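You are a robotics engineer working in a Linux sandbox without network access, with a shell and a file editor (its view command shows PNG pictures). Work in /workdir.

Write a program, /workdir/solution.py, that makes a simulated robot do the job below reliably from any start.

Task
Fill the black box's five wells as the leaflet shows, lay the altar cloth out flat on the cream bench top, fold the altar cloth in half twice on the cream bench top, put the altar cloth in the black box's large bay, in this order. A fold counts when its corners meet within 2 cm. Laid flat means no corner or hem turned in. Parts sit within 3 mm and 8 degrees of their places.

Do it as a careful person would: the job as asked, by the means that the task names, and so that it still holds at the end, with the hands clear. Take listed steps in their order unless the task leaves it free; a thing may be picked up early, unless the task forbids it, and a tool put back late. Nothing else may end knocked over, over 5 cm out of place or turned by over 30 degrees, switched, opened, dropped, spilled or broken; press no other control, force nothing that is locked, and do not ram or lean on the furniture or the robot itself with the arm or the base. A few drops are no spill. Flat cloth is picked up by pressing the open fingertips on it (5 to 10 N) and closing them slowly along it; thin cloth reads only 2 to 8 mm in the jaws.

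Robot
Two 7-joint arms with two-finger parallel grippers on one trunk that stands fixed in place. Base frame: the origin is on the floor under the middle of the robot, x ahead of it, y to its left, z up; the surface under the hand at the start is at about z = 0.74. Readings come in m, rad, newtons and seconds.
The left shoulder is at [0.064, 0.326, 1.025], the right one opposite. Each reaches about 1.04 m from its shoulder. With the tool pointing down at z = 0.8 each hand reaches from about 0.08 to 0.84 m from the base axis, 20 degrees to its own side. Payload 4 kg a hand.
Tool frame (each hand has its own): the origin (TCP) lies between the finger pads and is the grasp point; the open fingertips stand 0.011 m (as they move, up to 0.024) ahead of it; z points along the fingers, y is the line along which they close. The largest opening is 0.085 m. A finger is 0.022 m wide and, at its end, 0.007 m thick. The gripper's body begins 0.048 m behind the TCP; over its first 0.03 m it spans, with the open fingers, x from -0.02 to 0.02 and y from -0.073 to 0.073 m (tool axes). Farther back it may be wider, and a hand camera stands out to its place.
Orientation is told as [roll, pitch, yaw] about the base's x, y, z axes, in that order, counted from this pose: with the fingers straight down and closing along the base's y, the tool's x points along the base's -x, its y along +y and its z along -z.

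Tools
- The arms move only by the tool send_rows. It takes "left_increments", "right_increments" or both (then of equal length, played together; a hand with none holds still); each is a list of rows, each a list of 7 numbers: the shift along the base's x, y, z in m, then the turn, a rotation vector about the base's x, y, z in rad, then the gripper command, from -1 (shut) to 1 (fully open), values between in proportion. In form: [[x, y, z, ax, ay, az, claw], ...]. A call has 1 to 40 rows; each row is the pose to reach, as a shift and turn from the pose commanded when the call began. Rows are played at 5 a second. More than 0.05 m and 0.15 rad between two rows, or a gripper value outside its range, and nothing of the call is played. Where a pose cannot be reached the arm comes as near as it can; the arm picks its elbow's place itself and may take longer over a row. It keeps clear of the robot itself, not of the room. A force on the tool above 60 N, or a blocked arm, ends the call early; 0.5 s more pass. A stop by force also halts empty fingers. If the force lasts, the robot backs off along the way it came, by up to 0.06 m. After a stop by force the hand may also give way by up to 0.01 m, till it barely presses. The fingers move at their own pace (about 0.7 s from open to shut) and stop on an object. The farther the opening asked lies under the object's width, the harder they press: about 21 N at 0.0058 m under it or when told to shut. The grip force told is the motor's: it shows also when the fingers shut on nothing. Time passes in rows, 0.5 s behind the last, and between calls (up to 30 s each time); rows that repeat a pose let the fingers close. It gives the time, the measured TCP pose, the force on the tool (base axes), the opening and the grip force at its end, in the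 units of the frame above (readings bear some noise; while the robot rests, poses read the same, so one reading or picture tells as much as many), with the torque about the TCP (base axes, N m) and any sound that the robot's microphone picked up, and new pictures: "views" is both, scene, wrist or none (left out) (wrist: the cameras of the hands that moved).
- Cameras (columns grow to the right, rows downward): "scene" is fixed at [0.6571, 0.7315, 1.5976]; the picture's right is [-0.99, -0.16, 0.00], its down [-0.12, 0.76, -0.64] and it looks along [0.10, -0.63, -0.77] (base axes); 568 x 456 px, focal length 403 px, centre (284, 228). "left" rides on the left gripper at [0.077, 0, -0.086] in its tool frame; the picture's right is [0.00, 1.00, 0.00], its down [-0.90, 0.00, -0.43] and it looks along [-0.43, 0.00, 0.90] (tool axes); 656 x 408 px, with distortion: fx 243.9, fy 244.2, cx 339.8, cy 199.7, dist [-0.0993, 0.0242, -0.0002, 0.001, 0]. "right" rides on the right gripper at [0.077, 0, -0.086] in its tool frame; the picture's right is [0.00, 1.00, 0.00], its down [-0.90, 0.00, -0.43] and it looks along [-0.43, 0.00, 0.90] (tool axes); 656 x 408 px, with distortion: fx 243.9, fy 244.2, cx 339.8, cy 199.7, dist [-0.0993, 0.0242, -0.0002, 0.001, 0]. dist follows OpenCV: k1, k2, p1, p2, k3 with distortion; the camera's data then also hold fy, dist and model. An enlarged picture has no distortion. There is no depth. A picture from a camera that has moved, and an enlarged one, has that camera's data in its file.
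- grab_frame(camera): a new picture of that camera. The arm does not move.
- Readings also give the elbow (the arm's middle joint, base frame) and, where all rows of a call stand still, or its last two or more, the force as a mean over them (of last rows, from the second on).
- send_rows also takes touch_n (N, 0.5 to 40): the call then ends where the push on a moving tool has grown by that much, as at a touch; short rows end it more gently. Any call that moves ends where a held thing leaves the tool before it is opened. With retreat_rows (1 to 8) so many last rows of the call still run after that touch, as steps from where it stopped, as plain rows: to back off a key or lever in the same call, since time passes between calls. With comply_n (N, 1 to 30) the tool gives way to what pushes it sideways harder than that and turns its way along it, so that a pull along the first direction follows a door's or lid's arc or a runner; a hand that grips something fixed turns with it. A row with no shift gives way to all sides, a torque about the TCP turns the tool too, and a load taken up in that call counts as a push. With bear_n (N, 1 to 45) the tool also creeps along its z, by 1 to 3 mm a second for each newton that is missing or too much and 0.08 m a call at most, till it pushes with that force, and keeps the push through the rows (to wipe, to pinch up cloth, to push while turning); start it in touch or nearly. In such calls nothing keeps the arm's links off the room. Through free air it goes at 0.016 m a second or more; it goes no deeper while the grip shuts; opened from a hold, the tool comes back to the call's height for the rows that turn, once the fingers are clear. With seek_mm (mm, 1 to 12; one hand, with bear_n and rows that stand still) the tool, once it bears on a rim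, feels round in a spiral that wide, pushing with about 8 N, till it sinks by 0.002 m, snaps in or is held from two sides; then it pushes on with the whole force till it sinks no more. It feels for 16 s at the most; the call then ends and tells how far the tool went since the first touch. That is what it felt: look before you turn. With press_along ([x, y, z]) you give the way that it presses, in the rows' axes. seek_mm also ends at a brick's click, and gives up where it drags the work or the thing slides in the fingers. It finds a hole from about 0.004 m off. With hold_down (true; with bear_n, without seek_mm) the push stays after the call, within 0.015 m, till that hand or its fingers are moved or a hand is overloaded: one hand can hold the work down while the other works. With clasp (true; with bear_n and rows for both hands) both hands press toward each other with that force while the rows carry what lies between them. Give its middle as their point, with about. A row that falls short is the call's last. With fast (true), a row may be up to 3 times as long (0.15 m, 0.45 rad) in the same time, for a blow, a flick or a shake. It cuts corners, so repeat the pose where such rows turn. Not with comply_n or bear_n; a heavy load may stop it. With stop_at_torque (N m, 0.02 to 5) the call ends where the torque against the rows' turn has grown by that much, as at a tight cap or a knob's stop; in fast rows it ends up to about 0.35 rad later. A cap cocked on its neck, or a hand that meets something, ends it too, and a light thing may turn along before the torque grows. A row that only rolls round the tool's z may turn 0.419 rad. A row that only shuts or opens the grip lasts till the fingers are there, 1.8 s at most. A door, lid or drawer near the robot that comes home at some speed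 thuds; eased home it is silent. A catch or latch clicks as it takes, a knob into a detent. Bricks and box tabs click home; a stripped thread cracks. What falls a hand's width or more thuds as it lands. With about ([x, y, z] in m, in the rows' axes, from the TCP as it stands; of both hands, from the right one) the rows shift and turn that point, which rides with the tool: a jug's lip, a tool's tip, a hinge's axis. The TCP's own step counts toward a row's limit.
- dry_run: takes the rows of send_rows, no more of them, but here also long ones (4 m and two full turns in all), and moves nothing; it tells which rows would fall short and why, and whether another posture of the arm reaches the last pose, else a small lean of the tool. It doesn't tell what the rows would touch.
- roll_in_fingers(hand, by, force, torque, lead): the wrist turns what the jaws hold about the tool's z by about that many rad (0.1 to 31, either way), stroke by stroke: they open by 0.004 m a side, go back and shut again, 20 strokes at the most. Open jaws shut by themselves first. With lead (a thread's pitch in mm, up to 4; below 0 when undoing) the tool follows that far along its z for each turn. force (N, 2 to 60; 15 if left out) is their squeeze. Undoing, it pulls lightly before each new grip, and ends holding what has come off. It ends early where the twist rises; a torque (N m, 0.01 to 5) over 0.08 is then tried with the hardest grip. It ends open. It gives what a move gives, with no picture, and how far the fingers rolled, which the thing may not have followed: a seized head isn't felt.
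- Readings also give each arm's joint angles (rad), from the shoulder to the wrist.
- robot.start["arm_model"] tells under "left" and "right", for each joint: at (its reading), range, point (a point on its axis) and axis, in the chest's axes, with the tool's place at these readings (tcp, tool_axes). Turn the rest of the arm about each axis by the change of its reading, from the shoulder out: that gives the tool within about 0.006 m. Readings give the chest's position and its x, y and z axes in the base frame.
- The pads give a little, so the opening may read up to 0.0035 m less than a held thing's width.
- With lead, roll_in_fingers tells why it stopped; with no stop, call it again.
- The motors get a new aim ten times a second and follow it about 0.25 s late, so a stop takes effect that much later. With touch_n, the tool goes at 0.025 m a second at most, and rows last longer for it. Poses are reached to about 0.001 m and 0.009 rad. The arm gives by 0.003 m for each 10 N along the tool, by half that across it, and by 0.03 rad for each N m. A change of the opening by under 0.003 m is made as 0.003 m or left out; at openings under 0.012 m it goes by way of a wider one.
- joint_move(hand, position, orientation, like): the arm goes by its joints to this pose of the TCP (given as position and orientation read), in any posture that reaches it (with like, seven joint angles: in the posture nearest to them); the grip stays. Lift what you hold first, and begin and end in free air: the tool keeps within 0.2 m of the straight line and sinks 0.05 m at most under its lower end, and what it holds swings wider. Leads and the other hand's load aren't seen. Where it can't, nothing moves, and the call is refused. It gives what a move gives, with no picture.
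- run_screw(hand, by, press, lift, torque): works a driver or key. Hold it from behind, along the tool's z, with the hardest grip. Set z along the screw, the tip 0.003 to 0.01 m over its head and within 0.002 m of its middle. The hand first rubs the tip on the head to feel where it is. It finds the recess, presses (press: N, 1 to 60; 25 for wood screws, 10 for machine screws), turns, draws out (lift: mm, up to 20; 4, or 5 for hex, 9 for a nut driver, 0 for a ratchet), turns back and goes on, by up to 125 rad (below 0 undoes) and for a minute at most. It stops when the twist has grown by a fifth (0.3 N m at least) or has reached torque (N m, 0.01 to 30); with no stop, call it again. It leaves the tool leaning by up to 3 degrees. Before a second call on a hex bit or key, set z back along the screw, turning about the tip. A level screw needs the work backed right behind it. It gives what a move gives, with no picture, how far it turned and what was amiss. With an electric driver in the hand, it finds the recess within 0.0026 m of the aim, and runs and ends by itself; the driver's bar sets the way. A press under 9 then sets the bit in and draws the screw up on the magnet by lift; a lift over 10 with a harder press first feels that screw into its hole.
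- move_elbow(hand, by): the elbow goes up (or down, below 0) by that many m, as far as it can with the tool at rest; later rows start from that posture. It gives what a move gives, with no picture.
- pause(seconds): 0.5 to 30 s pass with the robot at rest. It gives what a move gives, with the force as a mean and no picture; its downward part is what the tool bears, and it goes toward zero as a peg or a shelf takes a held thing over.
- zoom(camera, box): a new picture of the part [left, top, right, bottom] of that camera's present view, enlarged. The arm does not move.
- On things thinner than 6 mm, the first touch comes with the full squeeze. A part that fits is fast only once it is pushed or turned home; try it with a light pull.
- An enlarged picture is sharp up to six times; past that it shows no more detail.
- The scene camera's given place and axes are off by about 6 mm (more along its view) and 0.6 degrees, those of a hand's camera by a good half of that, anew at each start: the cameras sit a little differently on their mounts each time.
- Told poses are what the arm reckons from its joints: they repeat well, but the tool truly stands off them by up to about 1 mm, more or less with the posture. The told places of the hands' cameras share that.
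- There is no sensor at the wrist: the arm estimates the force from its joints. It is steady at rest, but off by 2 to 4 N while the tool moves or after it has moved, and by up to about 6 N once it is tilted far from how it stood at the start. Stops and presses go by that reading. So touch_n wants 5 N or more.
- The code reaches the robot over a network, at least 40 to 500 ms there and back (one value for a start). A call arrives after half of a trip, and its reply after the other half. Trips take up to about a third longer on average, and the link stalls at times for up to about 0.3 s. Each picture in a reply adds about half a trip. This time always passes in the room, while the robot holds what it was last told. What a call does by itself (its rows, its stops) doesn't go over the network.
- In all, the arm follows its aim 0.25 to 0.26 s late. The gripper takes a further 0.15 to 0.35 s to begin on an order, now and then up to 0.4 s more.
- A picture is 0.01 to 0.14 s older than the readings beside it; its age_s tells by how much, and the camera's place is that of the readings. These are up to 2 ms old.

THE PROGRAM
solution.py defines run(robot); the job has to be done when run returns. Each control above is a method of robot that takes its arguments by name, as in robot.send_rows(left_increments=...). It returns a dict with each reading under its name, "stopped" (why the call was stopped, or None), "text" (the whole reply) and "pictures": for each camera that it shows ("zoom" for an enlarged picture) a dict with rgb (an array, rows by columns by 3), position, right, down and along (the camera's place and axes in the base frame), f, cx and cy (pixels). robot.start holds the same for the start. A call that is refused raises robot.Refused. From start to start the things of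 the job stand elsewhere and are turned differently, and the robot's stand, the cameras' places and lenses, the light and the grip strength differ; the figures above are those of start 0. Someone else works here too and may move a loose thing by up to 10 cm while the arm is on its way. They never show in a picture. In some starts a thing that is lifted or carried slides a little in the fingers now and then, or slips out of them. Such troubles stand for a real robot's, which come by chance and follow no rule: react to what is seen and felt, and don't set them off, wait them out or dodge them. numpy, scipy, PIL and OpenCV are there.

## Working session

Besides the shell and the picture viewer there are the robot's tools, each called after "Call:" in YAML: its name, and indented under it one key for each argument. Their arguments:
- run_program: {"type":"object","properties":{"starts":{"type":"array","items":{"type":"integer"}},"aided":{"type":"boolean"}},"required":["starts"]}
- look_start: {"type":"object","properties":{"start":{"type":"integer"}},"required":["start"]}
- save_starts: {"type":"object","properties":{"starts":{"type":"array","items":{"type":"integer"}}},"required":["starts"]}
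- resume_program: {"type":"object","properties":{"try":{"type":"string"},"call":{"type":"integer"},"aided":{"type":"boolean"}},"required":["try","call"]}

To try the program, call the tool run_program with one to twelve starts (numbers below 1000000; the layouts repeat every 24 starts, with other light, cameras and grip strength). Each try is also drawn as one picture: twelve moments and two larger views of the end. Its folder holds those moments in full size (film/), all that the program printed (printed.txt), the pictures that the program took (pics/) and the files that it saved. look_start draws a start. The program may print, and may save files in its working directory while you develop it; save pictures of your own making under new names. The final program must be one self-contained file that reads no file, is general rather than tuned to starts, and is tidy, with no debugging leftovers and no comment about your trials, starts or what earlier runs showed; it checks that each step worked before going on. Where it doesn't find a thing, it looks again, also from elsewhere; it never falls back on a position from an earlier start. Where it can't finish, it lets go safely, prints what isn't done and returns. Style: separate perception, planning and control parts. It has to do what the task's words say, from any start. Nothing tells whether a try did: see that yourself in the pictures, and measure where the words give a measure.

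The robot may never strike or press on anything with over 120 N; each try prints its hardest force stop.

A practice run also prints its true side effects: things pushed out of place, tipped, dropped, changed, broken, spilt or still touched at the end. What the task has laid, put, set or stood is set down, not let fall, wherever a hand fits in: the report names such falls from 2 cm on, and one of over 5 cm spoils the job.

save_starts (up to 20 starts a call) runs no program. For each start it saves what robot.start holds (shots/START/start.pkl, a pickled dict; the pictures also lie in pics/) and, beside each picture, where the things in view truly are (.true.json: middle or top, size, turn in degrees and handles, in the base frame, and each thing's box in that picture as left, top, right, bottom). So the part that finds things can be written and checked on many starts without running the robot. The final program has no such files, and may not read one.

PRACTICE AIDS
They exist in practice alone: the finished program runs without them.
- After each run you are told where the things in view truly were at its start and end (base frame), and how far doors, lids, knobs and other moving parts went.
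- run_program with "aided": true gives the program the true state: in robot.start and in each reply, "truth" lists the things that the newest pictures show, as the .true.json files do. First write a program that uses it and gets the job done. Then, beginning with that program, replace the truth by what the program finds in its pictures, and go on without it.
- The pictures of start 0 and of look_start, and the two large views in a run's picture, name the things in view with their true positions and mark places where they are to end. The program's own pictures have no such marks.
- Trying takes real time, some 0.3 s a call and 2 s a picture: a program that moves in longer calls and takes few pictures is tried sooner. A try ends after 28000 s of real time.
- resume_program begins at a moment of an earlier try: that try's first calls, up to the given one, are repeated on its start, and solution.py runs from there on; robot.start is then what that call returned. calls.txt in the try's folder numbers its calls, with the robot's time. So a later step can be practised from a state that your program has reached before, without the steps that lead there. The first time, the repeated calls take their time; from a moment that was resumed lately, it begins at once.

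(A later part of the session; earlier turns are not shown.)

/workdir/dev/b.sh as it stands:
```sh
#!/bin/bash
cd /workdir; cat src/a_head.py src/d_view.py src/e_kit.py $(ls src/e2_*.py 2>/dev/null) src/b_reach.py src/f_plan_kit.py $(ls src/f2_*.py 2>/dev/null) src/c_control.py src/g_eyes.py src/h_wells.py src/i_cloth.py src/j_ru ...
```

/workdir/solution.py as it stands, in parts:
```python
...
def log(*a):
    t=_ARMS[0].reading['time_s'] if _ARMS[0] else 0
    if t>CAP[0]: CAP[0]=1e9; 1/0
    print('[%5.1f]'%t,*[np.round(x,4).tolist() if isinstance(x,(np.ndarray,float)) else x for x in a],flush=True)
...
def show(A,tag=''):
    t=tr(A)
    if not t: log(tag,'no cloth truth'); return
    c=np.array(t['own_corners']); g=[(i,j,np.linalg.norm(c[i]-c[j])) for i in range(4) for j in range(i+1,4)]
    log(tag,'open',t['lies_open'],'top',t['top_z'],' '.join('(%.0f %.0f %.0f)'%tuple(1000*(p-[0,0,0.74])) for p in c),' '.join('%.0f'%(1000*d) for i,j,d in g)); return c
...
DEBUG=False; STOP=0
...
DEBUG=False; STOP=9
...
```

```bash
cd /workdir && cat src/d_view.py src/e2_cloth.py
```

```text
# ======================================================================================
# Perception: pictures and cameras
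# ======================================================================================

# Colours as bounds on (log red/green, log blue/green, brightness), all relative to the bench top.
COLOURS = {
    "bench": ((-0.07, 0.07), (-0.09, 0.09), (0.55, 9)),
    "ground": ((-0.09, 0.12), (-0.16, 0.14), (0.3, 9)),
    "dark": ((-0.3, 0.3), (-0.2, 0.45), (0, 0.4)),
    "cap": ((-0.3, 0.15), (0.04, 0.4), (0, 0.42)),
    "red": ((0.55, 9), (-0.5, 0.5), (0.12, 9)),
    "yellow": ((-0.2, 0.26), (-9, -0.62), (0.18, 9)),
    "green": ((-9, -0.14), (-0.6, 0.1), (0.12, 9)),
    "cork": ((0.16, 0.5), (-1.2, -0.34), (0.18, 9)),
    "pink": ((0.09, 0.5), (-0.04, 0.3), (0.25, 9)),
    "blue": ((-9, -0.03), (0.42, 9), (0.15, 9)),
    "print": ((0.1, 0.9), (-9, 9), (0.12, 9)),
    "purple": ((0.12, 0.9), (0.4, 9), (0.12, 9)),
}


def bench_colour(rgb):
    """The colour of the lit bench top in a picture that shows much of it."""
    rgb = np.asarray(rgb)[::4, ::4].reshape(-1, 3).astype(float)
    red, green, blue = rgb.T
    pale = rgb[(blue > 0.6 * red) & (blue < 0.99 * red) & (green > 0.8 * red) & (green > 90)]
    if len(pale) < 200:
        return np.array([215.0, 205.0, 180.0])
    return np.median(pale[pale[:, 1] >= np.percentile(pale[:, 1], 55)], axis=0)


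def shades(rgb, white):
    logs = np.log((rgb.astype(np.float32) + 4) / (white + 4).astype(np.float32))
    return logs[..., 0] - logs[..., 1], logs[..., 2] - logs[..., 1], np.exp(logs.max(-1))


def coloured(shade, *names):
    return np.any([np.all([(low < part) & (part < high) for part, (low, high) in zip(shade, COLOURS[name])], 0)
                   for name in names], 0)


def disc(radius):
    return cv2.getStructuringElement(cv2.MORPH_ELLIPSE, (2 * int(radius) + 1,) * 2)


def tidied(mask, specks, holes):
    """The mask without specks and holes up to these radii."""
    mask = cv2.morphologyEx(mask.astype(np.uint8), cv2.MORPH_OPEN, disc(specks))
    return cv2.morphologyEx(mask, cv2.MORPH_CLOSE, disc(holes)) > 0


def blobs(mask, least=1):
    """The mask's connected pieces as arrays of (column, row), the largest first."""
    count, labels, stats, _ = cv2.connectedComponentsWithStats(mask.astype(np.uint8))
    pieces = []
    for label in sorted(range(1, count), key=lambda k: -stats[k, 4]):
        left, top, width, height, area = stats[label]
        if area >= least:
            pieces.append(np.argwhere(labels[top:top + height, left:left + width] == label)[:, ::-1] + [left, top])
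    return pieces


class View:
    """A picture with its camera. `mount` corrects the told pose: a shift and a turn in camera axes."""

    def __init__(self, picture, mount=np.zeros(6), white=None):
        self.picture, self.white = picture, white
        self.rgb = np.asarray(picture["rgb"])
        told = Rotation.from_matrix(np.column_stack([picture[k] for k in ("right", "down", "along")])).as_matrix()
        self.origin = np.array(picture["position"], float) + told @ mount[:3]
        self.axes = told @ turn(mount[3:])
        self.focal = np.array([picture["f"], picture.get("fy", picture["f"])], float)
        self.centre = np.array([picture["cx"], picture["cy"]], float) - 0.5
        self.dist = np.array(picture.get("dist", np.zeros(5)), float)
        self.size = np.array(self.rgb.shape[1::-1])

    def project(self, points):
        local = (np.asarray(points, float) - self.origin) @ self.axes
        flat = local[..., :2] / np.maximum(local[..., 2:], 1e-3)
        x, y = flat[..., 0], flat[..., 1]
        k1, k2, p1, p2, k3 = self.dist
        r2 = np.minimum(x * x + y * y, 4.0)
        gain = 1 + r2 * (k1 + r2 * (k2 + r2 * k3))
        bent = np.stack([x * gain + 2 * p1 * x * y + p2 * (r2 + 2 * x * x),
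                         y * gain + 2 * p2 * x * y + p1 * (r2 + 2 * y * y)], -1)
        return bent * self.focal + self.centre

    def rays(self, pixels):
        pixels = np.asarray(pixels, float)
        bent = ((pixels - self.centre) / self.focal).reshape(-1, 1, 2)
        flat = cv2.undistortPointsIter(bent, np.eye(3), self.dist, None, None, (cv2.TERM_CRITERIA_COUNT, 20, 0))
        rays = np.c_[flat[:, 0], np.ones(len(flat))] @ self.axes.T
        return (rays / np.linalg.norm(rays, axis=1, keepdims=True)).reshape(*pixels.shape[:-1], 3)

    def on_level(self, pixels, z):
        """Where the pixels' rays meet the level plane at height z."""
        rays = self.rays(pixels)
        return self.origin + rays * (z - self.origin[2]) / np.minimum(rays[..., 2:], -1e-3)

    def inside(self, pixels, margin=2):
        return np.all((pixels >= margin) & (pixels <= self.size - 1 - margin), axis=-1)

    def sample(self, image, pixels):
        """The image's values at these pixels, which come as a two-dimensional array of them."""
        pixels = pixels.astype(np.float32)
        return cv2.remap(image, pixels[..., 0], pixels[..., 1], cv2.INTER_LINEAR)

    def pixel_size(self, point):
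        return float((point - self.origin) @ self.axes[:, 2]) / self.focal[0]

    def shade(self):
        return shades(cv2.GaussianBlur(self.rgb.astype(np.float32), (0, 0), 0.8), self.white)

    def mask(self, *names):
        return coloured(self.shade, *names)


# ======================================================================================
# Perception: the cloth
# ======================================================================================

CLOTH_SIDE = 0.316
OUTLINE_STEP = 0.002


@dataclass
class Corner:
    """A pointed place of the cloth's outline, the bearing of its bisector, and how much it looks like a true corner."""
    point: np.ndarray
    inward: float
    merit: float


@dataclass
class Outline:
    """The cloth's outline in a picture, counter-clockwise in even steps, and which of its points are no hidden stretch."""
    view: View
    points: np.ndarray
    sure: np.ndarray

    @property
    def area(self):
        return cv2.contourArea(self.points[:, :2].astype(np.float32))

    @property
    def middle(self):
        moments = cv2.moments(self.points[:, :2].astype(np.float32))
        return np.array([moments["m10"] / moments["m00"], moments["m01"] / moments["m00"], self.points[0, 2]])

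    def chords(self, length):
        """From each point, the vectors to the points this far on and this far back."""
        count = round(length / OUTLINE_STEP)
        return np.roll(self.points, -count, 0) - self.points, np.roll(self.points, count, 0) - self.points

    def angles(self, length):
        on, back = self.chords(length)
        return (np.arctan2(back[:, 1], back[:, 0]) - np.arctan2(on[:, 1], on[:, 0])) % (2 * PI)

    def corners(self):
        """The pointed places, in their order round the outline."""
        fine, coarse, (on, back) = self.angles(0.01), self.angles(0.034), self.chords(0.034)
        sharpness, corners = fine + self.angles(0.02), []
        for index in np.flatnonzero((fine < 2.15) & (coarse < 2.2)):
            near = np.arange(index - 10, index + 11) % len(fine)
            if sharpness[index] == sharpness[near].min() and self.sure[near[4:-4]].mean() > 0.8:
                blunt, rounded = coarse[index] - PI / 2, fine[index] - min(coarse[index], PI / 2)
                merit = 1 - max(0.8 * blunt, -0.3 * blunt) - 1.2 * max(rounded - 0.25, 0)
                corners.append(Corner(self.points[index], bearing(unit(on[index]) + unit(back[index])), merit))
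        return [corner for corner in corners if corner.merit > 0]

    def four_corners(self):
        """The four pointed places that are likeliest to be the corners of a mostly open cloth, or None."""
        def merit(corners):
            points = np.array([corner.point for corner in corners])
            area = cv2.contourArea(points[:, :2].astype(np.float32)) / self.area
            return sum(corner.merit for corner in corners) + 3 * area if sides_of(points).max() < CLOTH_SIDE + 0.02 else 0

        best = max(itertools.combinations(self.corners(), 4), key=merit, default=None)
        return best if best and merit(best) > 3.8 else None

    def quad(self):
        """The corners of the four-sided figure that the outline is nearest to, counter-clockwise."""
        quad = np.c_[cv2.boxPoints(cv2.minAreaRect((self.points[:, :2] * 1000).astype(np.float32))) / 1000,
                     np.full(4, self.points[0, 2])]
        for reach in (0.03, 0.012):
            refined = []
            for before, corner, after in zip(np.roll(quad, 1, 0), quad, np.roll(quad, -1, 0)):
                normals, offsets = [], []
                for other in (before, after):
                    side = Frame(corner, bearing(other - corner))
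                    along, off = side.local(self.points).T
                    used = self.sure & (along > 0.016) & (along < 0.085) & (np.abs(off) < reach)
                    slope, offset = np.polyfit(along[used], off[used], 1) if used.sum() > 12 else (0.0, 0.0)
                    normals.append(heading(side.yaw + PI / 2 + np.arctan(slope))[:2])
                    offsets.append(normals[-1] @ side.point(0, offset, 0)[:2])
                refined.append(at_height(np.linalg.lstsq(np.array(normals), offsets, rcond=None)[0], corner[2]))
            quad = np.array(refined)
        return quad

    def departures(self, quad):
        """How far each point strays from the four-sided figure."""
        return np.abs(beyond(quad, self.points))

    def ledge(self, corner, other, length):
        """Where a lower layer stands out, it lies in the shade of the upper one. The plainest such step in shade
        along this length of the side from the corner toward the other: how far in it lies, and its depth."""
        side, insets = Frame(corner, bearing(other - corner)), np.arange(-0.003, 0.034, 0.0005)
        inward = np.sign(side.local(self.middle)[1])
        pixels = self.view.project(side.grid(np.arange(0.004, length, 0.001), inward * insets, corner[2]))
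        plain = self.view.sample(cv2.erode(self.view.mask("purple").astype(np.float32), disc(1)), pixels) > 0.99
        light = np.log(self.view.sample(self.view.shade[2], pixels) + 0.01)
        steps = cv2.blur((light[:, 6:] - light[:, :-6]) * (plain[:, 6:] & plain[:, :-6]), (1, 13))
        plainest = np.argsort(steps.max(1))[len(steps) // 2:]
        return float(np.median(insets[3 + steps.argmax(1)[plainest]])), float(np.median(steps.max(1)[plainest]))


def sides_of(quad):
    return np.linalg.norm(np.roll(quad, -1, 0) - quad, axis=1)


def beyond(quad, points):
    """How far each point lies outside the convex, counter-clockwise figure; below 0 it lies inside."""
    normals = np.cross(np.roll(quad, -1, 0) - quad, UP) / sides_of(quad)[:, None]
    return ((points[:, None] - quad) * normals).sum(-1).max(1)


def moved(quad, middle, swing):
    return at_height(middle, quad[0, 2]) + (quad - quad.mean(0)) @ turn(swing * UP).T


def in_order_of(model, quad):
    """The same corners, beginning with the one that answers to the model's first."""
    return max((np.roll(quad, k, 0) for k in range(4)), key=lambda rolled: (rolled * (model - model.mean(0))).sum())


def find_cloth(view, z=BENCH_Z + 0.002):
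    """The outline of the purple cloth with its gold print, as it lies at this height; or None."""
    purple = tidied(view.mask("purple"), 1, 0)
    pieces = blobs(purple, 300)
    if not pieces:
        return None
    size = view.pixel_size(view.on_level(pieces[0].mean(0), z))
    hull = cv2.morphologyEx(purple.astype(np.uint8), cv2.MORPH_CLOSE, disc(0.02 / size)) > 0
    cloth = tidied(purple | (hull & view.mask("print", "dark")), 0, max(2, 0.004 / size))
    pixels = max(cv2.findContours(cloth.astype(np.uint8), cv2.RETR_EXTERNAL, cv2.CHAIN_APPROX_NONE)[0],
                 key=cv2.contourArea)[:, 0].astype(float)
    pixels = np.mean([np.roll(pixels, shift, 0) for shift in range(-1, 2)], 0)
    points = view.on_level(pixels, z)
    if cv2.contourArea(points[:, :2].astype(np.float32), oriented=True) < 0:
        points = points[::-1]
    lengths = np.r_[0, np.cumsum(np.linalg.norm(np.diff(points, axis=0), axis=1))]
    marks = np.arange(0, lengths[-1], OUTLINE_STEP)
    outline = Outline(view, np.column_stack([np.interp(marks, lengths, column) for column in points.T]), None)
    if not 0.005 < outline.area < 0.13:
        return None
    on, back = outline.chords(0.006)
    beside = view.project(outline.points + np.cross(on - back, UP) * max(0.4, 4 * size / 0.012))
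    outline.sure = view.inside(beside) & (view.sample(view.mask("ground", "print").astype(np.float32), beside[None])[0] > 0.5)
    return outline


def lies_flat(outline):
    """Whether the outline is the cloth's whole square, with no corner or hem turned in."""
    quad = outline.quad()
    tips = np.linalg.norm(outline.points[:, None] - quad, axis=-1).min(0)
    return (outline.area > 0.94 * CLOTH_SIDE ** 2 and sides_of(quad).min() > 0.95 * CLOTH_SIDE
            and tips.max() < 0.008 and outline.departures(quad).max() < 0.009 and outline.sure.mean() > 0.85)


def neat_quad(outline, model, open_corners):
    """The outline's corners in the model's order if it has the model's size and its layers meet at these corners; or None."""
    quad = in_order_of(model, outline.quad())
    excess = sides_of(quad) - sides_of(model)
    ledges = [[outline.ledge(quad[k], quad[k - by], length) for by in (1, 3)] for k in open_corners for length in (0.05, 0.11)]
    gaps = [np.hypot(*(inset * (depth > 0.09) for inset, depth in pair)) for pair in ledges]
    log("neat?", sides_of(quad), outline.departures(quad).max(), "gaps", np.array(gaps), quad[:, :2])  # DEV
    neat = -0.02 < excess.min() and excess.max() < 0.016 and outline.departures(quad).max() < 0.016 and max(gaps, default=0) < 0.017
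    return quad if neat else None


def fit_patch(outline, model, bench):
    """The model patch moved onto the outline, of which a part may droop over the bench's edge; None if they differ."""
    points = outline.points[outline.sure & (bench.local(outline.points)[:, 0] > 0.01)]
    if len(points) * OUTLINE_STEP < 0.6 * sides_of(model).sum():
        return None
    fit = least_squares(lambda move: beyond(moved(model, move, move[2]), points), [*outline.middle[:2], 0.0],
                        loss="soft_l1", f_scale=0.002)
    log("fit", fit.x, np.percentile(np.abs(fit.fun), [50, 90, 100]))  # DEV
    return moved(model, fit.x, fit.x[2]) if np.percentile(np.abs(fit.fun), 90) < 0.008 else None
```

```bash
cd /workdir && cat src/f_plan_kit.py src/h_wells.py; cat dev/p.sh dev/o.sh dev/full.py; ls runs | tail -8
```

```text
# ======================================================================================
# Planning: the parts
# ======================================================================================

GRIP_HEIGHT = 0.051  # of the TCP above a standing part's foot
JAW_PLAY = 0.012
OVER_PARTS = 0.875   # a TCP at this height passes over all parts
SLIDE_ROOM = 0.025   # kept under a carried part, which may slide down in the fingers
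TIP_AHEAD = 0.022    # of the fingertips before the TCP when nearly shut


@dataclass
class Grasp:
    at: np.ndarray
    axes: np.ndarray
    opening: float
    room: float = 0.0
    raises: bool = False  # whether more lean stands the part up


def obstacle_points(box, poses):
    """Points on the box's rim and on the parts {part: pose}."""
    top = box.grid(np.linspace(-BOX_HALF, BOX_END, 54), np.linspace(-BOX_HALF, BOX_HALF, 44), BOX_TOP).reshape(-1, 3)
    rim = top[np.abs(box.local(top)).max(1) > BAY_HALF - 0.001]
    points = [rim, rim - 0.012 * UP]
    for part, pose in poses.items():
        hull = Look((), tuple((part.width / 2, z) for z in np.linspace(0, part.height, 8)), sides=12)
        points.append(pose.foot + hull.outline @ pose.axes.T)
    return np.vstack(points)


def hand_room(at, axes, opening, points):
    """The least gap between the points and the fingers, their links, the gripper's body and its camera."""
    local = (points - at) @ axes
    local[:, 1] = np.abs(local[:, 1])
    half = opening / 2
    blocks = np.array([[(-0.011, half, -0.005), (0.011, half + 0.009, TIP_AHEAD)],
                       [(-0.014, half, -0.025), (0.014, half + 0.017, -0.005)],
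                       [(-0.02, half, -0.048), (0.02, half + 0.032, -0.025)],
                       [(-0.038, 0, -0.3), (0.038, 0.07, -0.06)],
                       [(0.04, 0, -0.12), (0.1, 0.025, -0.07)]])
    beyond = np.maximum(blocks[:, :1] - local, local - blocks[:, 1:])
    return float((np.linalg.norm(np.maximum(beyond, 0), axis=-1) + np.minimum(beyond.max(-1), 0)).min())


def reaches(hand, at, axes, margin=0.005):
    """Whether the hand gets to the pose from above."""
    return min(spare_reach(hand, at, axes), spare_reach(hand, at_height(at, OVER_PARTS), axes)) > margin


def grip_point(foot, facing, lean):
    """Where the TCP is when the pads' ends hold a part that stands on `foot`."""
    return foot + GRIP_HEIGHT * UP - 0.016 * np.sin(lean) * heading(facing)


def seating_facing(hand, box, part, lean):
    """The facing at the well that keeps the fingers out of the row and a prism's faces in line; or None."""
    row = box.yaw + PI / 2
    facings = [row + side * PI / 6 for side in (-1, 1, -5, 5)] if part.prism else [row, row + PI]
    spares = {facing: min(spare_reach(hand, grip_point(well_of(box, part, z), facing, lean), tool(facing, lean))
                          for z in (WELL_FLOOR, OVER_PARTS - GRIP_HEIGHT + 0.015)) for facing in facings}
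    facing = max(spares, key=lambda f: min(spares[f], 0.05) - 0.01 * abs(wrap(f)))
    return facing if spares[facing] > 0.008 else None


def plan_standing_grasp(hand, box, part, pose, points):
    """A grasp of a standing part that is clear of the points and leans as little as the way to its well allows."""
    for lean in np.arange(PLUMB_LEAN, 1.1, 0.05):
        seat = seating_facing(hand, box, part, lean)
        if seat is None:
            continue
        first, step = (bearing(pose.axes[:, 0]), PI / 3) if part.prism else (seat, PI / 18)
        options = []
        for facing in first + np.arange(round(2 * PI / step)) * step:
            grasp = Grasp(grip_point(pose.foot, facing, lean), tool(facing, lean), part.width + JAW_PLAY)
            if reaches(hand, grasp.at, grasp.axes):
                grasp.room = hand_room(grasp.at, grasp.axes, grasp.opening, points)
                options.append((min(grasp.room, 0.012) - 0.003 * abs(wrap(facing - seat)), grasp))
        if options:
            return max(options, key=lambda option: option[0])[1]
    return None


def plan_lying_grasp(hand, part, pose, points, margin=0.005):
    """A grasp of a fallen part. The best kind faces its top, so that raising the hand's lean stands it up."""
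    way, options = bearing(pose.axes[:, 2]), []
    kinds = [(0.0, lean, height, 0.02 - 0.004 * lean) for lean in (-0.45, -0.3, -0.15) for height in (0.044, 0.038)]
    kinds += [(swing, lean, part.height / 2, 0.002 * np.cos(swing) ** 2 - 0.002 * abs(lean))
              for swing in (0.0, PI, PI / 2, -PI / 2) for lean in (0.0, 0.3, 0.6, -0.3)]
    for swing, lean, height, merit in kinds:
        axes, middle = tool(way + swing, lean), pose.along(height)
        tips = middle - UP * (part.width / 2 - 0.003 - 0.011 * abs(np.sin(lean)))
        at = tips - TIP_AHEAD * axes[:, 2] + 0.008 * np.sin(lean) * heading(way + swing)
        opening = min(FULL_OPEN, (part.width if np.cos(swing) ** 2 > 0.5 else part.height) + JAW_PLAY)
        if reaches(hand, at, axes, margin):
            room = hand_room(at, axes, opening, points)
            options.append((min(room, 0.002) * 10 + merit, Grasp(at, axes, opening, room, merit > 0.01)))
    return max(options, key=lambda option: option[0])[1] if options else None


def plan_set_down(hand, box, part, held, now, upright, spots, points):
    """The TCP pose that stands or lays the held part on the nearest of the spots where it can be taken again.
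    `held` is the part's pose in the tool's frame and `now` in the base frame."""
    closing = now.axes @ held.axes[1]
    raised = Rotation.align_vectors([UP, closing], [now.axes[:, 2], closing], weights=[100, 1])[0].as_matrix()
    for spot in sorted(spots, key=lambda spot: span(spot, now.foot)):
        if np.linalg.norm((points - spot)[:, :2], axis=1).min() < 0.075:
            continue
        for yaw in bearing(spot - SHOULDER[hand]) + np.array([-0.35, 0.35, -0.7, 0.7, -1.1, 1.1, -1.5, 1.5]):
            if upright:
                pose = Pose(spot, turn(UP * (yaw - bearing(closing) - PI / 2)) @ raised @ now.axes)
            else:
                axes = turn(UP * (yaw - bearing(now.axes[:, 2]))) @ now.axes
                pose = Pose(spot + UP * part.width / 2 - 0.03 * axes[:, 2], axes)
            axes = pose.axes @ held.axes.T
            at = pose.foot - axes @ held.foot
            if (reaches(hand, at, axes, 0.015) and np.linalg.norm(wrist_offset(hand, at, axes)) > 0.36
                    and min(hand_room(at - back * axes[:, 2], axes, 0.05, points) for back in (0, 0.06)) > 0.012):
                again = (plan_standing_grasp(hand, box, part, pose, points) if upright
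                         else plan_lying_grasp(hand, part, pose, points, margin=0.025))
                if again and (upright or again.raises):
                    return at, axes
    return None


def carry_lift(route, points):
    """The height at which a held part's foot passes the points along this route."""
    way = np.vstack([np.linspace(a, b, 20) for a, b in zip(route, route[1:])])
    near = np.linalg.norm(points[:, None, :2] - way[:, :2], axis=-1).min(1) < 0.06
    return max([BOX_TOP, *points[near, 2]]) + SLIDE_ROOM


# ======================================================================================
# Control: filling the wells
# ======================================================================================

class Wells:
    """Finds the box and the parts and seats these, with the hand that is nearer to the box."""

    def __init__(self, arms, eyes, bench):
        self.arms, self.eyes, self.bench = arms, eyes, bench
        self.hand, self.box, self.overview = "right", None, None
        self.poses, self.seated = {}, set()

    # ---- looking

    def lookouts(self):
        """Pictures of the bench top from one place after another, the box's surroundings first."""
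        lefts = (-0.3, 0.0, -0.55, 0.3, 0.55)
        if self.box:
            lefts = self.bench.local(self.box.origin)[1] + np.array([0.0, 0.2, -0.25, 0.45])
        for ahead, left in itertools.product((0.17, 0.08), lefts):
            target = self.bench.point(ahead, left, BENCH_Z)
            hand = self.hand if self.box else nearer_hand(target)
            facings = (self.bench.yaw, bearing(target - SHOULDER[hand]))
            pose = viewpoint(hand, target, 0.4, facings, ahead=0.2)
            if pose:
                self.hand = hand
                self.arms.travel(hand, *pose, OVER_PARTS, FULL_OPEN)
                self.overview = self.eyes.look(hand, rebalance=True)
                yield self.overview

    def prepare(self):
        """Find the box, calibrate the camera on its stars and note where the parts are."""
        for view in self.lookouts():
            found = find_box(view)
            if found and self.calibrate(view, *found):
                self.note(self.eyes.view(self.hand, view.picture))
                return
        raise Failed("the box was not found")

    def calibrate(self, view, box, stars):
        sightings = [(view.picture, stars)]
        for swing in (1.2, -1.2):
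            facings = [self.bench.yaw + swing * share for share in (1, 0.8, 0.6, 0.4, 0)]
            pose = viewpoint(self.hand, box.origin, 0.24, facings, ahead=0.1)
            if pose:
                self.arms.travel(self.hand, *pose, OVER_PARTS)
                view = self.eyes.look(self.hand)
                sightings += [(view.picture, found[1]) for found in [find_box(view)] if found]
        mount, misfit = fit_mount(sightings, box)
        log("calib", len(sightings), mount, misfit)  # DEV
        if len(sightings) < 3 or misfit > 0.0005:
            return False
        self.eyes.mount[self.hand] = mount
        return self.note_box(self.eyes.view(self.hand, view.picture))

    def note_box(self, view):
        found = find_box(view)
        if found:
            self.box and span(self.box.origin, found[0].origin) > 0.002 and log("BOX MOVED", self.box, found[0])  # DEV
            self.box = found[0]
        return bool(found)

    def find_box_again(self):
        """A new picture that shows the box."""
        for view in self.lookouts():
            if self.note_box(view):
                return view
        raise Failed("the box was not found")

    def sightings(self, view, part, near, allowed=0.0012):
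        """The likely poses of the part on the bench's front half, the best first."""
        allowed += 0.7 * view.pixel_size(at_height(near, BENCH_Z + 0.04))
        return [pose for pose in find_part(view, part, near, self.box)
                if pose.misfit < allowed and -0.01 < self.bench.local(pose.along(0.03))[0] < 0.4
                and not any(span(pose.foot, well_of(self.box, other)) < 0.012 for other in self.seated)]

    def note(self, view):
        """Note where the picture shows the parts that are still to be seated."""
        middle = view.on_level(view.centre, BENCH_Z)
        for part in set(PARTS) - self.seated:
            for pose in self.sightings(view, part, middle)[:1]:
                self.poses[part] = pose
        log("noted", {p.name[:4]: (q.foot[:2].round(3).tolist(), q.upright, round(q.misfit, 4)) for p, q in self.poses.items()})  # DEV

    def obstacles(self, but=None):
        poses = {**self.poses, **{part: Pose(well_of(self.box, part), np.eye(3)) for part in self.seated}}
        return obstacle_points(self.box, {part: pose for part, pose in poses.items() if part != but})

    def leads(self, part):
        if part in self.poses:
            yield self.poses.pop(part)
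        for view in self.lookouts():
            self.note_box(view)
            self.note(view)
            self.poses.pop(part, None)
            yield from self.sightings(view, part, view.on_level(view.centre, BENCH_Z))[:3]

    def locate(self, part):
        """The part's pose, as seen from close by just now."""
        for lead in self.leads(part):
            for _ in range(3):
                pose = self.inspect_standing(part, lead) if lead.upright else self.inspect_fallen(part, lead)
                log("inspect", part.name, lead.foot, lead.upright, "->", pose and (pose.foot.round(4).tolist(), pose.axes[:, 2].round(2).tolist(), round(pose.misfit, 5)), tell(self.arms, part))  # DEV
                if pose and pose.upright == lead.upright and span(pose.along(0.03), lead.along(0.03)) < 0.012:
                    return pose
                lead = pose or self.second_guess(part, lead)
                if not lead:
                    break
        raise Failed(f"the {part.name} was not found")

    def second_guess(self, part, lead):
        """Where else the part may be, by a new picture: at the same place the other way up, or elsewhere."""
        view = self.eyes.look(self.hand)
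        self.note_box(view)
        poses = [pose for pose in self.sightings(view, part, lead.foot, allowed=0.004)
                 if pose.upright != lead.upright and span(pose.along(0.03), lead.along(0.03)) < 0.05]
        poses += [pose for pose in self.sightings(view, part, lead.foot) if span(pose.foot, lead.foot) > 0.012]
        return min(poses, key=lambda pose: pose.misfit - 0.001 * (pose.upright != lead.upright), default=None)

    def inspect_standing(self, part, lead):
        grasp = plan_standing_grasp(self.hand, self.box, part, lead, self.obstacles(part))
        if not grasp:
            return None
        hover = at_height(grasp.at, lead.foot[2] + 0.122) - 0.012 * unit(at_height(grasp.axes[:, 0], 0))
        self.arms.travel(self.hand, hover, grasp.axes, max(hover[2], OVER_PARTS - 0.01), 0.06)
        view = self.eyes.close_up(self.hand, lead.along(part.height), 0.035)
        poses = find_part(view, part, lead.foot, self.box, fallen=False)
        return poses[0] if poses and poses[0].misfit < 0.0007 else None

    def inspect_fallen(self, part, lead):
        middle, views = lead.along(part.height / 2), []
        outward = bearing(middle - SHOULDER[self.hand])
        above = viewpoint(self.hand, middle, 0.24, (outward,), ahead=0.1)
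        for shift in (0.09, -0.09, 0.0) if above else ():
            at = above[0] + shift * heading(outward + PI / 2)
            if spare_reach(self.hand, at, above[1]) > 0:
                self.arms.travel(self.hand, at, above[1], OVER_PARTS, FULL_OPEN)
                views.insert(0, self.eyes.close_up(self.hand, middle, 0.06))
        pose = find_fallen(views, part, middle, self.box)
        return pose if pose and abs(pose.axes[2, 2]) < 0.8 else None

    # ---- handling

    def holds(self, part):
        return self.arms.opening(self.hand) > part.width - 0.008

    def take(self, part, pose, grasp):
        """Shut the fingers on the part. Returns its pose in the tool's frame, or None with the hand back up."""
        arms, hand = self.arms, self.hand
        top = max(pose.along(part.height)[2], pose.foot[2] + part.width / 2, BOX_TOP)
        above = at_height(grasp.at, top + 0.027)
        arms.travel(hand, above, grasp.axes, max(above[2], min(arms.place(hand)[2], OVER_PARTS - 0.015)), grasp.opening)
        arms.go(hand, Step(grasp.at, grasp.axes), touch_n=8)
        log("take", arms.place(hand) - grasp.at, "room", grasp.room)  # DEV
        if np.linalg.norm(arms.place(hand) - grasp.at) < 0.007:
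            arms.go(hand, Step(opening=0.0))
            log("grip", arms.opening(hand))  # DEV
            if abs(arms.opening(hand) - (grasp.opening - JAW_PLAY)) < 0.007:
                held = pose.held_at(arms.place(hand), arms.axes(hand))
                held.foot[1] -= held.along(part.height / 2)[1]
                return held
        self.let_go(grasp.opening)
        return None

    def let_go(self, opening, back=0.0):
        arms, hand = self.arms, self.hand
        clear = arms.place(hand) - back * unit(at_height(arms.axes(hand)[:, 0], 0) + 1e-6) + 0.3 * back * UP
        arms.go(hand, Step(opening=opening), Step(), Step(), Step(clear), Step(at_height(clear, OVER_PARTS)))

    def put_on_bench(self, part, held, upright):
        """Stand the held part on a free spot, or lay it there so that it can be stood up."""
        arms, hand = self.arms, self.hand
        opening = min(FULL_OPEN, arms.opening(hand) + JAW_PLAY + 0.004)
        grid = self.bench.grid(np.arange(0.09, 0.25, 0.03), np.arange(-0.6, 0.6, 0.03), BENCH_Z).reshape(-1, 3)
        spots = [spot for spot in grid if is_bare(self.overview, spot)]
        goal = plan_set_down(hand, self.box, part, held, held.carried_to(arms.place(hand), arms.axes(hand)),
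                             upright, spots, self.obstacles(part))
        if not goal:
            raise Failed(f"there is no free spot for the {part.name}")
        at, axes = goal
        log("put on bench", upright, at, axes[:, 2])  # DEV
        arms.travel(hand, at + SLIDE_ROOM * UP, axes, OVER_PARTS + SLIDE_ROOM)
        if self.holds(part):
            arms.go(hand, Step(at - 0.015 * UP, axes), touch_n=7)
            log("touch", arms.place(hand) - at, arms.reading["right_joint angles"], tell(arms, part))  # DEV
            self.poses[part] = held.carried_to(at_height(arms.place(hand), at[2]), arms.axes(hand))
        self.let_go(opening, back=0.05 if axes[2, 2] > -0.6 else 0.0)
        arms.reset_posture(hand, *rest_pose(hand))

    def stand_up(self, part, pose):
        grasp = plan_lying_grasp(self.hand, part, pose, self.obstacles(part))
        if not grasp:
            raise Failed(f"the {part.name} lies out of reach")
        held = self.take(part, pose, grasp)
        if held:
            self.put_on_bench(part, held, upright=grasp.raises)

    def carry(self, part, held, axes, spot, rise=0.0, then=()):
        """Bring the held part's foot over the spot, high enough to go on over the spots `then`."""
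        arms, hand = self.arms, self.hand
        route = [arms.place(hand) + arms.axes(hand) @ held.foot, spot, *then]
        at = at_height(spot, carry_lift(route, self.obstacles(part)) + rise) - axes @ held.foot
        arms.travel(hand, at, axes, at[2])
        self.holds(part) or log("LOST", arms.place(hand))  # DEV
        return self.holds(part)

    def lower(self, held, axes, spot, rim):
        """Lower the held part until it touches, and tell how far above the spot its foot then is."""
        arms, hand = self.arms, self.hand
        home = spot - axes @ held.foot
        over = home + UP * (rim - spot[2] + SLIDE_ROOM)
        if arms.go(hand, Step(at_height(home, arms.place(hand)[2]), axes), Step(over)):
            arms.settle(hand, over, axes)
            arms.go(hand, Step(home - 0.006 * UP, axes), touch_n=7)
        return arms.place(hand)[2] - home[2]

    def seat(self, part, held):
        """Carry the held part to its well and lower it in. True if it has gone to the bottom."""
        arms, hand = self.arms, self.hand
        lean = np.arccos(-arms.axes(hand)[2, 2])

        def seating_axes():
            return tool(seating_facing(hand, self.box, part, lean) or self.box.yaw + PI / 2, lean)

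        for attempt in range(3):
            near_end = -np.sign(seating_axes()[:, 0] @ heading(self.box.yaw + PI / 2))
            for inward, rise in ((0.0, 0.0), (0.06, 0.08), (0.13, 0.15)):
                before = self.box.point(WELL_ROW, part.well + 0.04 * near_end, 0)
                if not self.carry(part, held, seating_axes(), self.box.point(WELL_ROW - inward, 0.09 * near_end, 0),
                                  rise, [before]):
                    return False
                if self.note_box(self.eyes.look(hand)):
                    break
            axes = seating_axes()
            if attempt:
                floor, before = self.box.point(0.04, 0, EMBLEM_Z), self.box.point(0.08, part.well, 0)
                self.carry(part, held, axes, floor)
                held.foot = held.foot - axes.T @ UP * self.lower(held, axes, floor, EMBLEM_Z)
                log("gauged", held.foot, tell(arms, part))  # DEV
                self.carry(part, held, axes, before, 0.02)
            short = self.lower(held, axes, well_of(self.box, part), BOX_TOP)
            log("insert", attempt, short, arms.force(hand), tell(arms, part))  # DEV
            if attempt and 0.006 < short < 0.024 and self.holds(part):
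                level = arms.place(hand)[2]
                arms.go(hand, Step(rows=2), bear_n=9, seek_mm=4, press_along=[0, 0, -1])
                short += arms.place(hand)[2] - level
                log("seek", short, tell(arms, part))  # DEV
            if not self.holds(part):
                return False
            if -0.005 < short < 0.006:
                self.let_go(part.width + JAW_PLAY)
                return True
        self.put_on_bench(part, held, upright=True)
        return False

    def is_seated(self, part):
        view = self.eyes.look(self.hand)
        self.note_box(view)
        return shows_in_well(view, self.box, part)

    def place(self, part):
        for _ in range(8):
            pose = self.locate(part)
            if not pose.upright:
                self.stand_up(part, pose)
                continue
            grasp = plan_standing_grasp(self.hand, self.box, part, pose, self.obstacles(part))
            held = grasp and self.take(part, pose, grasp)
            if held and self.seat(part, held) and self.is_seated(part):
                self.seated.add(part)
                log("SEATED", part.name, well_of(self.box, part), tell(self.arms, part))  # DEV
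                return
        raise Failed(f"the {part.name} would not go into its well")

    def check(self, view):
        """Note which parts the picture shows in their wells."""
        self.seated = {part for part in PARTS if shows_in_well(view, self.box, part)}
        log("check", [p.name for p in self.seated])  # DEV

    def fill(self):
        self.prepare()
        for _ in range(3):
            for part in PARTS:
                if part not in self.seated:
                    self.place(part)
            self.check(self.find_box_again())
            if len(self.seated) == len(PARTS):
                return
        raise Failed("the parts do not stay in their wells")
#!/bin/bash
# p.sh RUN [width]: compact log
cd /workdir; dev/o.sh $1 1 ${2:-190} | grep -v "inspect\|take \|grip\|noted\|\] survey\|SEATED\|\]  open\|eased"
#!/bin/bash
# o.sh RUN [from-line]: print the log
cd /workdir; f=$(ls -d runs/$1* | tail -1); sed 's/np.float64//g; s/array//g' $f/printed.txt | tail -n +${2:-1} | cut -c1-${3:-260}

074_start8
075_start8
076_start14
076_start6
077_start16
078_start16
079_start3
080_start16
```

```bash
cd /workdir && cat > dev/strip.sh <<'EOF'
#!/bin/bash
# builds the final, self-contained program
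cd /workdir; cat src/a_head.py src/d_view.py src/e_kit.py src/e2_cloth.py src/b_reach.py src/f_plan_kit.py src/f2_plan_cloth.py src/c_control.py src/g_eyes.py src/h_wells.py src/i_cloth.py src/j_run.py | grep -v '# DEV$' > solution.py
python3 - <<'E'
import re,ast
s=open('solution.py').read()
s=re.sub(r'\n{4,}','\n\n\n',s)
s=re.sub(r'([^\n])\n\n(# ={20,}\n# [A-Z])',r'\1\n\n\n\2',s)
open('solution.py','w').write(s); ast.parse(s)
E
python3 -m pyflakes solution.py 2>/dev/null; grep -n "log(\|show(\|DEBUG\|truth" solution.py; wc solution.py
EOF
chmod +x dev/strip.sh; dev/strip.sh; mkdir -p tmp/src_bak_1905 && cp src/* tmp/src_bak_1905/; dev/b.sh cap
```

```text
122:    logs = np.log((rgb.astype(np.float32) + 4) / (white + 4).astype(np.float32))
652:        light = np.log(self.view.sample(self.view.shade[2], pixels) + 0.01)
  2233  13030 112841 solution.py
```

Call:
run_program:
  starts: [22]
  aided: true

```text
start 22: the program crashed; ended at 421 s after 200 calls; force stops 0; side effects: none; picture: runs/081_start22/film.png
truly, at the start (base frame, m): altar kit box middle [0.749, -0.249, 0.757], turned -92.0 degrees; votive candle middle [0.585, -0.2, 0.769], turned -75.0 degrees; moon oil bottle middle [0.6, -0.142, 0.779], turned -109.0 degrees; rose salt jar middle [0.595, -0.387, 0.771], turned -60.0 degrees; jade point middle [0.632, -0.057, 0.776], turned -61.0 degrees; incense tube middle [0.599, -0.322, 0.772], turned -101.0 degrees; altar cloth middle [0.727, 0.449, 0.761], its own corners [[0.628, 0.523, 0.742], [0.646, 0.375, 0.741], [0.698, 0.328, 0.741], [0.849, 0.48, 0.741]], 33% lying open; cream bench top top [0.9, 0.15, 0.74], turned 180.0 degrees; black box's large bay top [0.75, -0.223, 0.744], turned 178.0 degrees
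truly, at the end (base frame, m): altar kit box middle [0.75, -0.252, 0.757], turned -92.0 degrees; votive candle middle [0.828, -0.36, 0.781], turned -85.0 degrees; moon oil bottle middle [0.786, -0.359, 0.791], turned -108.0 degrees; rose salt jar middle [0.744, -0.358, 0.783], turned -59.0 degrees; jade point middle [0.704, -0.356, 0.788], turned -62.0 degrees; incense tube middle [0.665, -0.355, 0.784], turned -102.0 degrees; altar cloth middle [0.715, 0.149, 0.754], its own corners [[0.766, 0.341, 0.743], [0.669, 0.161, 0.741], [0.702, -0.049, 0.769], [0.723, 0.152, 0.741]], 43% lying open; cream bench top top [0.9, 0.15, 0.74], turned 180.0 degrees; black box's large bay top [0.751, -0.226, 0.744], turned 178.0 degrees
 210) 246 308 196 109 98 115
[344.5] laid open 0.35 top 0.775 (711 262 19) (666 169 3) (718 44 1) (698 132 13) 105 219 131 135 50 91
[347.4] released open 0.35 top 0.773 (718 253 10) (667 169 3) (719 43 1) (696 130 13) 99 210 125 136 50 91
[349.5] released open 0.35 top 0.773 (718 253 10) (667 169 3) (719 43 1) (696 130 13) 99 210 125 136 50 91
[354.2] survey open 0.35 top 0.773 (718 253 10) (667 169 3) (719 43 1) (696 130 13) 99 210 125 136 50 91
[354.2] flat? False 0.34 dep 0.047 (751 318 m0.5) (718 43 m0.9)
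[370.4] eased [0.0027]
[374.4] hang open 0.14 top 1.192 (773 441 68) (638 416 189) (696 375 451) (712 404 182) 183 396 134 271 75 271
[379.6] laid open 0.4 top 0.791 (761 325 1) (646 173 1) (698 -41 30) (716 134 1) 191 373 196 222 80 178
[381.6] released open 0.42 top 0.789 (761 325 1) (646 173 1) (698 -65 15) (716 134 1) 191 395 196 244 80 200
[385.8] survey open 0.42 top 0.789 (761 325 1) (646 173 1) (698 -65 15) (716 134 1) 191 395 196 244 80 200
[385.8] flat? False 0.40 dep 0.074 (780 321 m0.6) (698 -71 m0.9)
[403.0] eased [0.0032]
[408.3] hang open 0.11 top 1.209 (738 457 103) (639 401 239) (697 368 436) (689 373 223) 177 347 154 208 59 213
[413.5] laid open 0.43 top 0.79 (767 341 3) (669 161 1) (697 -48 28) (723 152 1) 205 396 194 213 55 203
[416.2] released open 0.43 top 0.789 (766 341 3) (669 161 1) (702 -49 29) (723 152 1) 204 396 194 214 55 204
Traceback (most recent call last):
  File "solution.py", line 2268, in run
    cloth.fold_and_stow()
    ~~~~~~~~~~~~~~~~~~~^^
  File "solution.py", line 2219, in fold_and_stow
    quad = self.lay_flat()
  File "solution.py", line 2090, in lay_flat
    outline = self.survey()
  File "solution.py", line 1926, in survey
    show(self.arms, "survey")  # DEV
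    ~~~~^^^^^^^^^^^^^^^^^^^^^
  File "solution.py", line 2290, in show
    log(tag,'open',t['lies_open'],'top',t['top_z'],' '.join('(%.0f %.0f %.0f)'%tuple(1000*(p-[0,0,0.74])) for p in c),' '.join('%.0f'%(1000*d) for i,j,d in g)); return c
    ~~~^^^^^^^^^^^^^^^^^^^^^^^^^^^^^^^^^^^^^^^^^^^^^^^^^^^^^^^^^^^^^^^^^^^^^^^^^^^^^^^^^^^^^^^^^^^^^^^^^^^^^^^^^^^^^^^^^^^^^^^^^^^^^^^^^^^^^^^^^^^^^^^^^^^^^^^^
  File "solution.py", line 2282, in log
    if t>CAP[0]: CAP[0]=1e9; 1/0
                             ~^~
ZeroDivisionError: division by zero
```

```bash
cd /workdir; dev/p.sh 081 210 | head -120
```

```text
[ 25.1] calib 3 [0.0022, 0.0006, 0.0022, 0.0016, -0.0012, -0.0021] 0.0002
[ 45.1] insert 0 -0.0001 [1.7, 0.6, 1.4] TRUE [0.828, -0.358, 0.781] tilt 0 yaw -85.0 z [0.752, 0.81]
[ 63.2] insert 0 0.0155 [0.8, -1.2, -0.7] TRUE [0.786, -0.357, 0.807] tilt 0 yaw -108.0 z [0.768, 0.846]
[ 70.7] gauged [-0.0157, 0.0001, 0.0476] TRUE [0.752, -0.266, 0.783] tilt 0 yaw -108.0 z [0.744, 0.822]
[ 78.2] insert 1 0.0012 [-0.1, 0.0, 0.2] TRUE [0.786, -0.358, 0.791] tilt 1 yaw -108.0 z [0.752, 0.83]
[ 96.8] insert 0 0.0001 [0.2, 1.9, 0.0] TRUE [0.745, -0.357, 0.783] tilt 0 yaw -59.0 z [0.752, 0.814]
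[114.9] insert 0 0.0002 [0.2, -0.3, 0.8] TRUE [0.704, -0.356, 0.788] tilt 0 yaw -62.0 z [0.752, 0.824]
[131.4] insert 0 -0.0003 [2.3, 0.6, 1.4] TRUE [0.664, -0.355, 0.785] tilt 1 yaw -102.0 z [0.752, 0.817]
[136.5] check ['jade point', 'votive candle', 'incense tube', 'rose salt jar', 'moon oil bottle']
[144.1] edge Frame(origin=([ 5.37174251e-01, -3.68467784e-04,  0.00000000e+00]), yaw=(-0.0006859370603155881)) Frame(origin=([ 0.53805003, -0.00133301,  0.        ]), yaw=(-0.0024774838058017625))
[149.9] flat? False 0.33 dep 0.128 (806 499 m0.6) (645 375 m1.0) (697 327 m1.0) (849 402 m0.7) (846 476 m0.7)
[149.9] wipe {'left': ([0.717, 0.347], [0.702, 0.164])}
[161.0] wiped open 0.68 top 0.789 (640 543 1) (560 384 1) (696 143 1) (894 361 1) 178 404 312 277 335 294
[165.7] flat? False 0.65 dep 0.096 (639 539 m1.0) (560 382 m0.9) (693 146 m0.9) (889 359 m0.9)
[165.7] wipe {'left': ([0.588, 0.384], [0.577, 0.035]), 'right': ([0.7, 0.173], [0.865, 0.034])}
[177.1] wiped open 0.99 top 0.747 (548 319 1) (570 6 1) (887 21 7) (861 327 1) 314 451 313 317 433 307
[181.1] flat? True 0.96 dep 0.006 (549 310 m1.0) (576 2 m0.6) (881 18 m1.0) (857 323 m0.9)
[181.1] fold 1 {'right': ([0.7283, 0.0349], 1.65, (0.5)), 'left': ([0.7092, 0.2901], -1.5, (0.35))} Frame(origin=([0.57427289, 0.08857752, 0.74      ]), yaw=(-0.0024774838058017625))
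[185.9] lies on 411 [0.0015, 0.0027, 0.0041]
[205.2] hang open 0.13 top 0.923 (774 252 24) (785 -60 31) (802 -66 29) (813 244 28) 312 319 40 18 305 310
[208.6] laid open 0.5 top 0.766 (709 255 2) (708 -61 4) (712 -68 7) (714 246 2) 316 323 10 9 307 314
[215.3] neat? [0.3124, 0.159, 0.3192, 0.1547] 0.0046 gaps [0.0, 0.0, 0.0, 0.004] [[0.5584, 0.2497], [0.5533, -0.0626], [0.7122, -0.0685], [0.7131, 0.2507]]
[215.3] ledges [[0.004, 0.1628], [0.0025, 0.0268]]
[215.3] carry second_fold None [[0.0197, 0.2511], [0.0154, -0.0613], [0.1743, -0.0667], [0.1744, 0.2525]]
[227.1] slid left [0.0022, -0.0005, -0.0065] [2.7, -0.1, 3.9]
[228.8] slid open 0.51 top 0.747 (514 167 -9) (826 167 5) (832 170 7) (520 171 0) 312 318 12 7 306 312
[233.0] fit [0.6697, 0.0923, 0.0032] [0.0013, 0.0021, 0.003]
[233.0] carry second_fold left [[-0.025, 0.0161], [0.2875, 0.015], [0.2913, 0.1739], [-0.0279, 0.1708]]
[245.2] flap left 0.0024 [1.2, 1.2, 1.4] [0.899, 1.052, 0.005, 2.283, 2.327, 1.124, -1.742]
[248.2] lifted True 0.0024 [0.874, 0.867, 0.887, 1.318, 2.466, -0.963, -1.536]
[250.8] laid True 0.0024 [-1.4, 1.9, -0.1] [0.606, 1.243, 0.827, 0.791, 2.354, -1.044, -1.614]
[262.3] left open 0.27 top 0.764 (822 169 6) (825 168 3) (831 171 6) (819 170 5) 4 9 3 7 7 12
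[267.0] neat? [0.1578, 0.1637, 0.1539, 0.156] 0.004 gaps [0.0079, 0.0071] [[0.8279, 0.1697], [0.6702, 0.1757], [0.6709, 0.0121], [0.8249, 0.0136]]
[270.4] carry stow None [[0.2894, 0.1717], [0.1317, 0.1774], [0.1329, 0.0137], [0.2868, 0.0157]]
[284.6] slid left [0.0013, 0.0004, -0.005] [2.1, -0.7, 7.0]
[285.6] slid open 0.28 top 0.758 (504 90 -2) (506 95 -13) (498 95 -14) (504 88 -3) 12 14 2 8 12 14
[289.6] fit [0.6051, 0.092, 0.0331] [0.0007, 0.0033, 0.0044]
[289.6] carry stow right [[-0.0437, 0.0918], [0.0671, -0.0206], [0.1786, 0.0992], [0.0653, 0.2035]]
[299.8] flap right 0.0049 [3.8, -0.2, 6.5] [1.148, 1.065, 0.017, 1.794, 1.847, 0.899, -1.255]
[305.0] lifted True 0.0041 [-0.169, 1.005, -0.899, 0.721, 0.552, 1.225, 1.974]
[305.0] box seen Frame(origin=([ 0.75072654, -0.22837445,  0.745     ]), yaw=(-1.6076538052705673))
[309.2] laid True 0.0043 [0.5, 0.0, 2.3] [-0.377, 1.07, -0.782, 1.312, 0.686, 0.777, 1.871]
[317.2] left open 0.27 top 0.765 (681 -296 11) (674 -305 8) (669 -305 10) (683 -300 10) 12 15 5 5 10 15
[320.2] neat? [0.1629, 0.1638, 0.1629, 0.1638] 0.0073 gaps [0.0182, 0.0163] [[0.666, -0.3087], [0.8289, -0.3108], [0.831, -0.147], [0.6681, -0.145]]
[320.2] AGAIN after 3
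[322.8] flat? False 0.27 dep 0.007 
[339.1] hang open 0.14 top 1.189 (684 -150 401) (741 -39 189) (702 -89 100) (672 -106 210) 246 308 196 109 98 115
[344.5] laid open 0.35 top 0.775 (711 262 19) (666 169 3) (718 44 1) (698 132 13) 105 219 131 135 50 91
[354.2] flat? False 0.34 dep 0.047 (751 318 m0.5) (718 43 m0.9)
[374.4] hang open 0.14 top 1.192 (773 441 68) (638 416 189) (696 375 451) (712 404 182) 183 396 134 271 75 271
[379.6] laid open 0.4 top 0.791 (761 325 1) (646 173 1) (698 -41 30) (716 134 1) 191 373 196 222 80 178
[385.8] flat? False 0.40 dep 0.074 (780 321 m0.6) (698 -71 m0.9)
[408.3] hang open 0.11 top 1.209 (738 457 103) (639 401 239) (697 368 436) (689 373 223) 177 347 154 208 59 213
[413.5] laid open 0.43 top 0.79 (767 341 3) (669 161 1) (697 -48 28) (723 152 1) 205 396 194 213 55 203
Traceback (most recent call last):
  File "solution.py", line 2268, in run
    cloth.fold_and_stow()
    ~~~~~~~~~~~~~~~~~~~^^
  File "solution.py", line 2219, in fold_and_stow
    quad = self.lay_flat()
  File "solution.py", line 2090, in lay_flat
    outline = self.survey()
  File "solution.py", line 1926, in survey
    show(self.arms, "survey")  # DEV
    ~~~~^^^^^^^^^^^^^^^^^^^^^
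  File "solution.py", line 2290, in show
    log(tag,'open',t['lies_open'],'top',t['top_z'],' '.join('(%.0f %.0f %.0f)'%tuple(1000*(p-[0,0,0.74])) for p in c),' '.join('%.0f'%(1000*d) for i,j,d in g)); return c
    ~~~^^^^^^^^^^^^^^^^^^^^^^^^^^^^^^^^^^^^^^^^^^^^^^^^^^^^^^^^^^^^^^^^^^^^^^^^^^^^^^^^^^^^^^^^^^^^^^^^^^^^^^^^^^^^^^^^^^^^^^^^^^^^^^^^^^^^^^^^^^^^^^^^^^^^^^^^
  File "solution.py", line 2282, in log
    if t>CAP[0]: CAP[0]=1e9; 1/0
                             ~^~
ZeroDivisionError: division by zero
```

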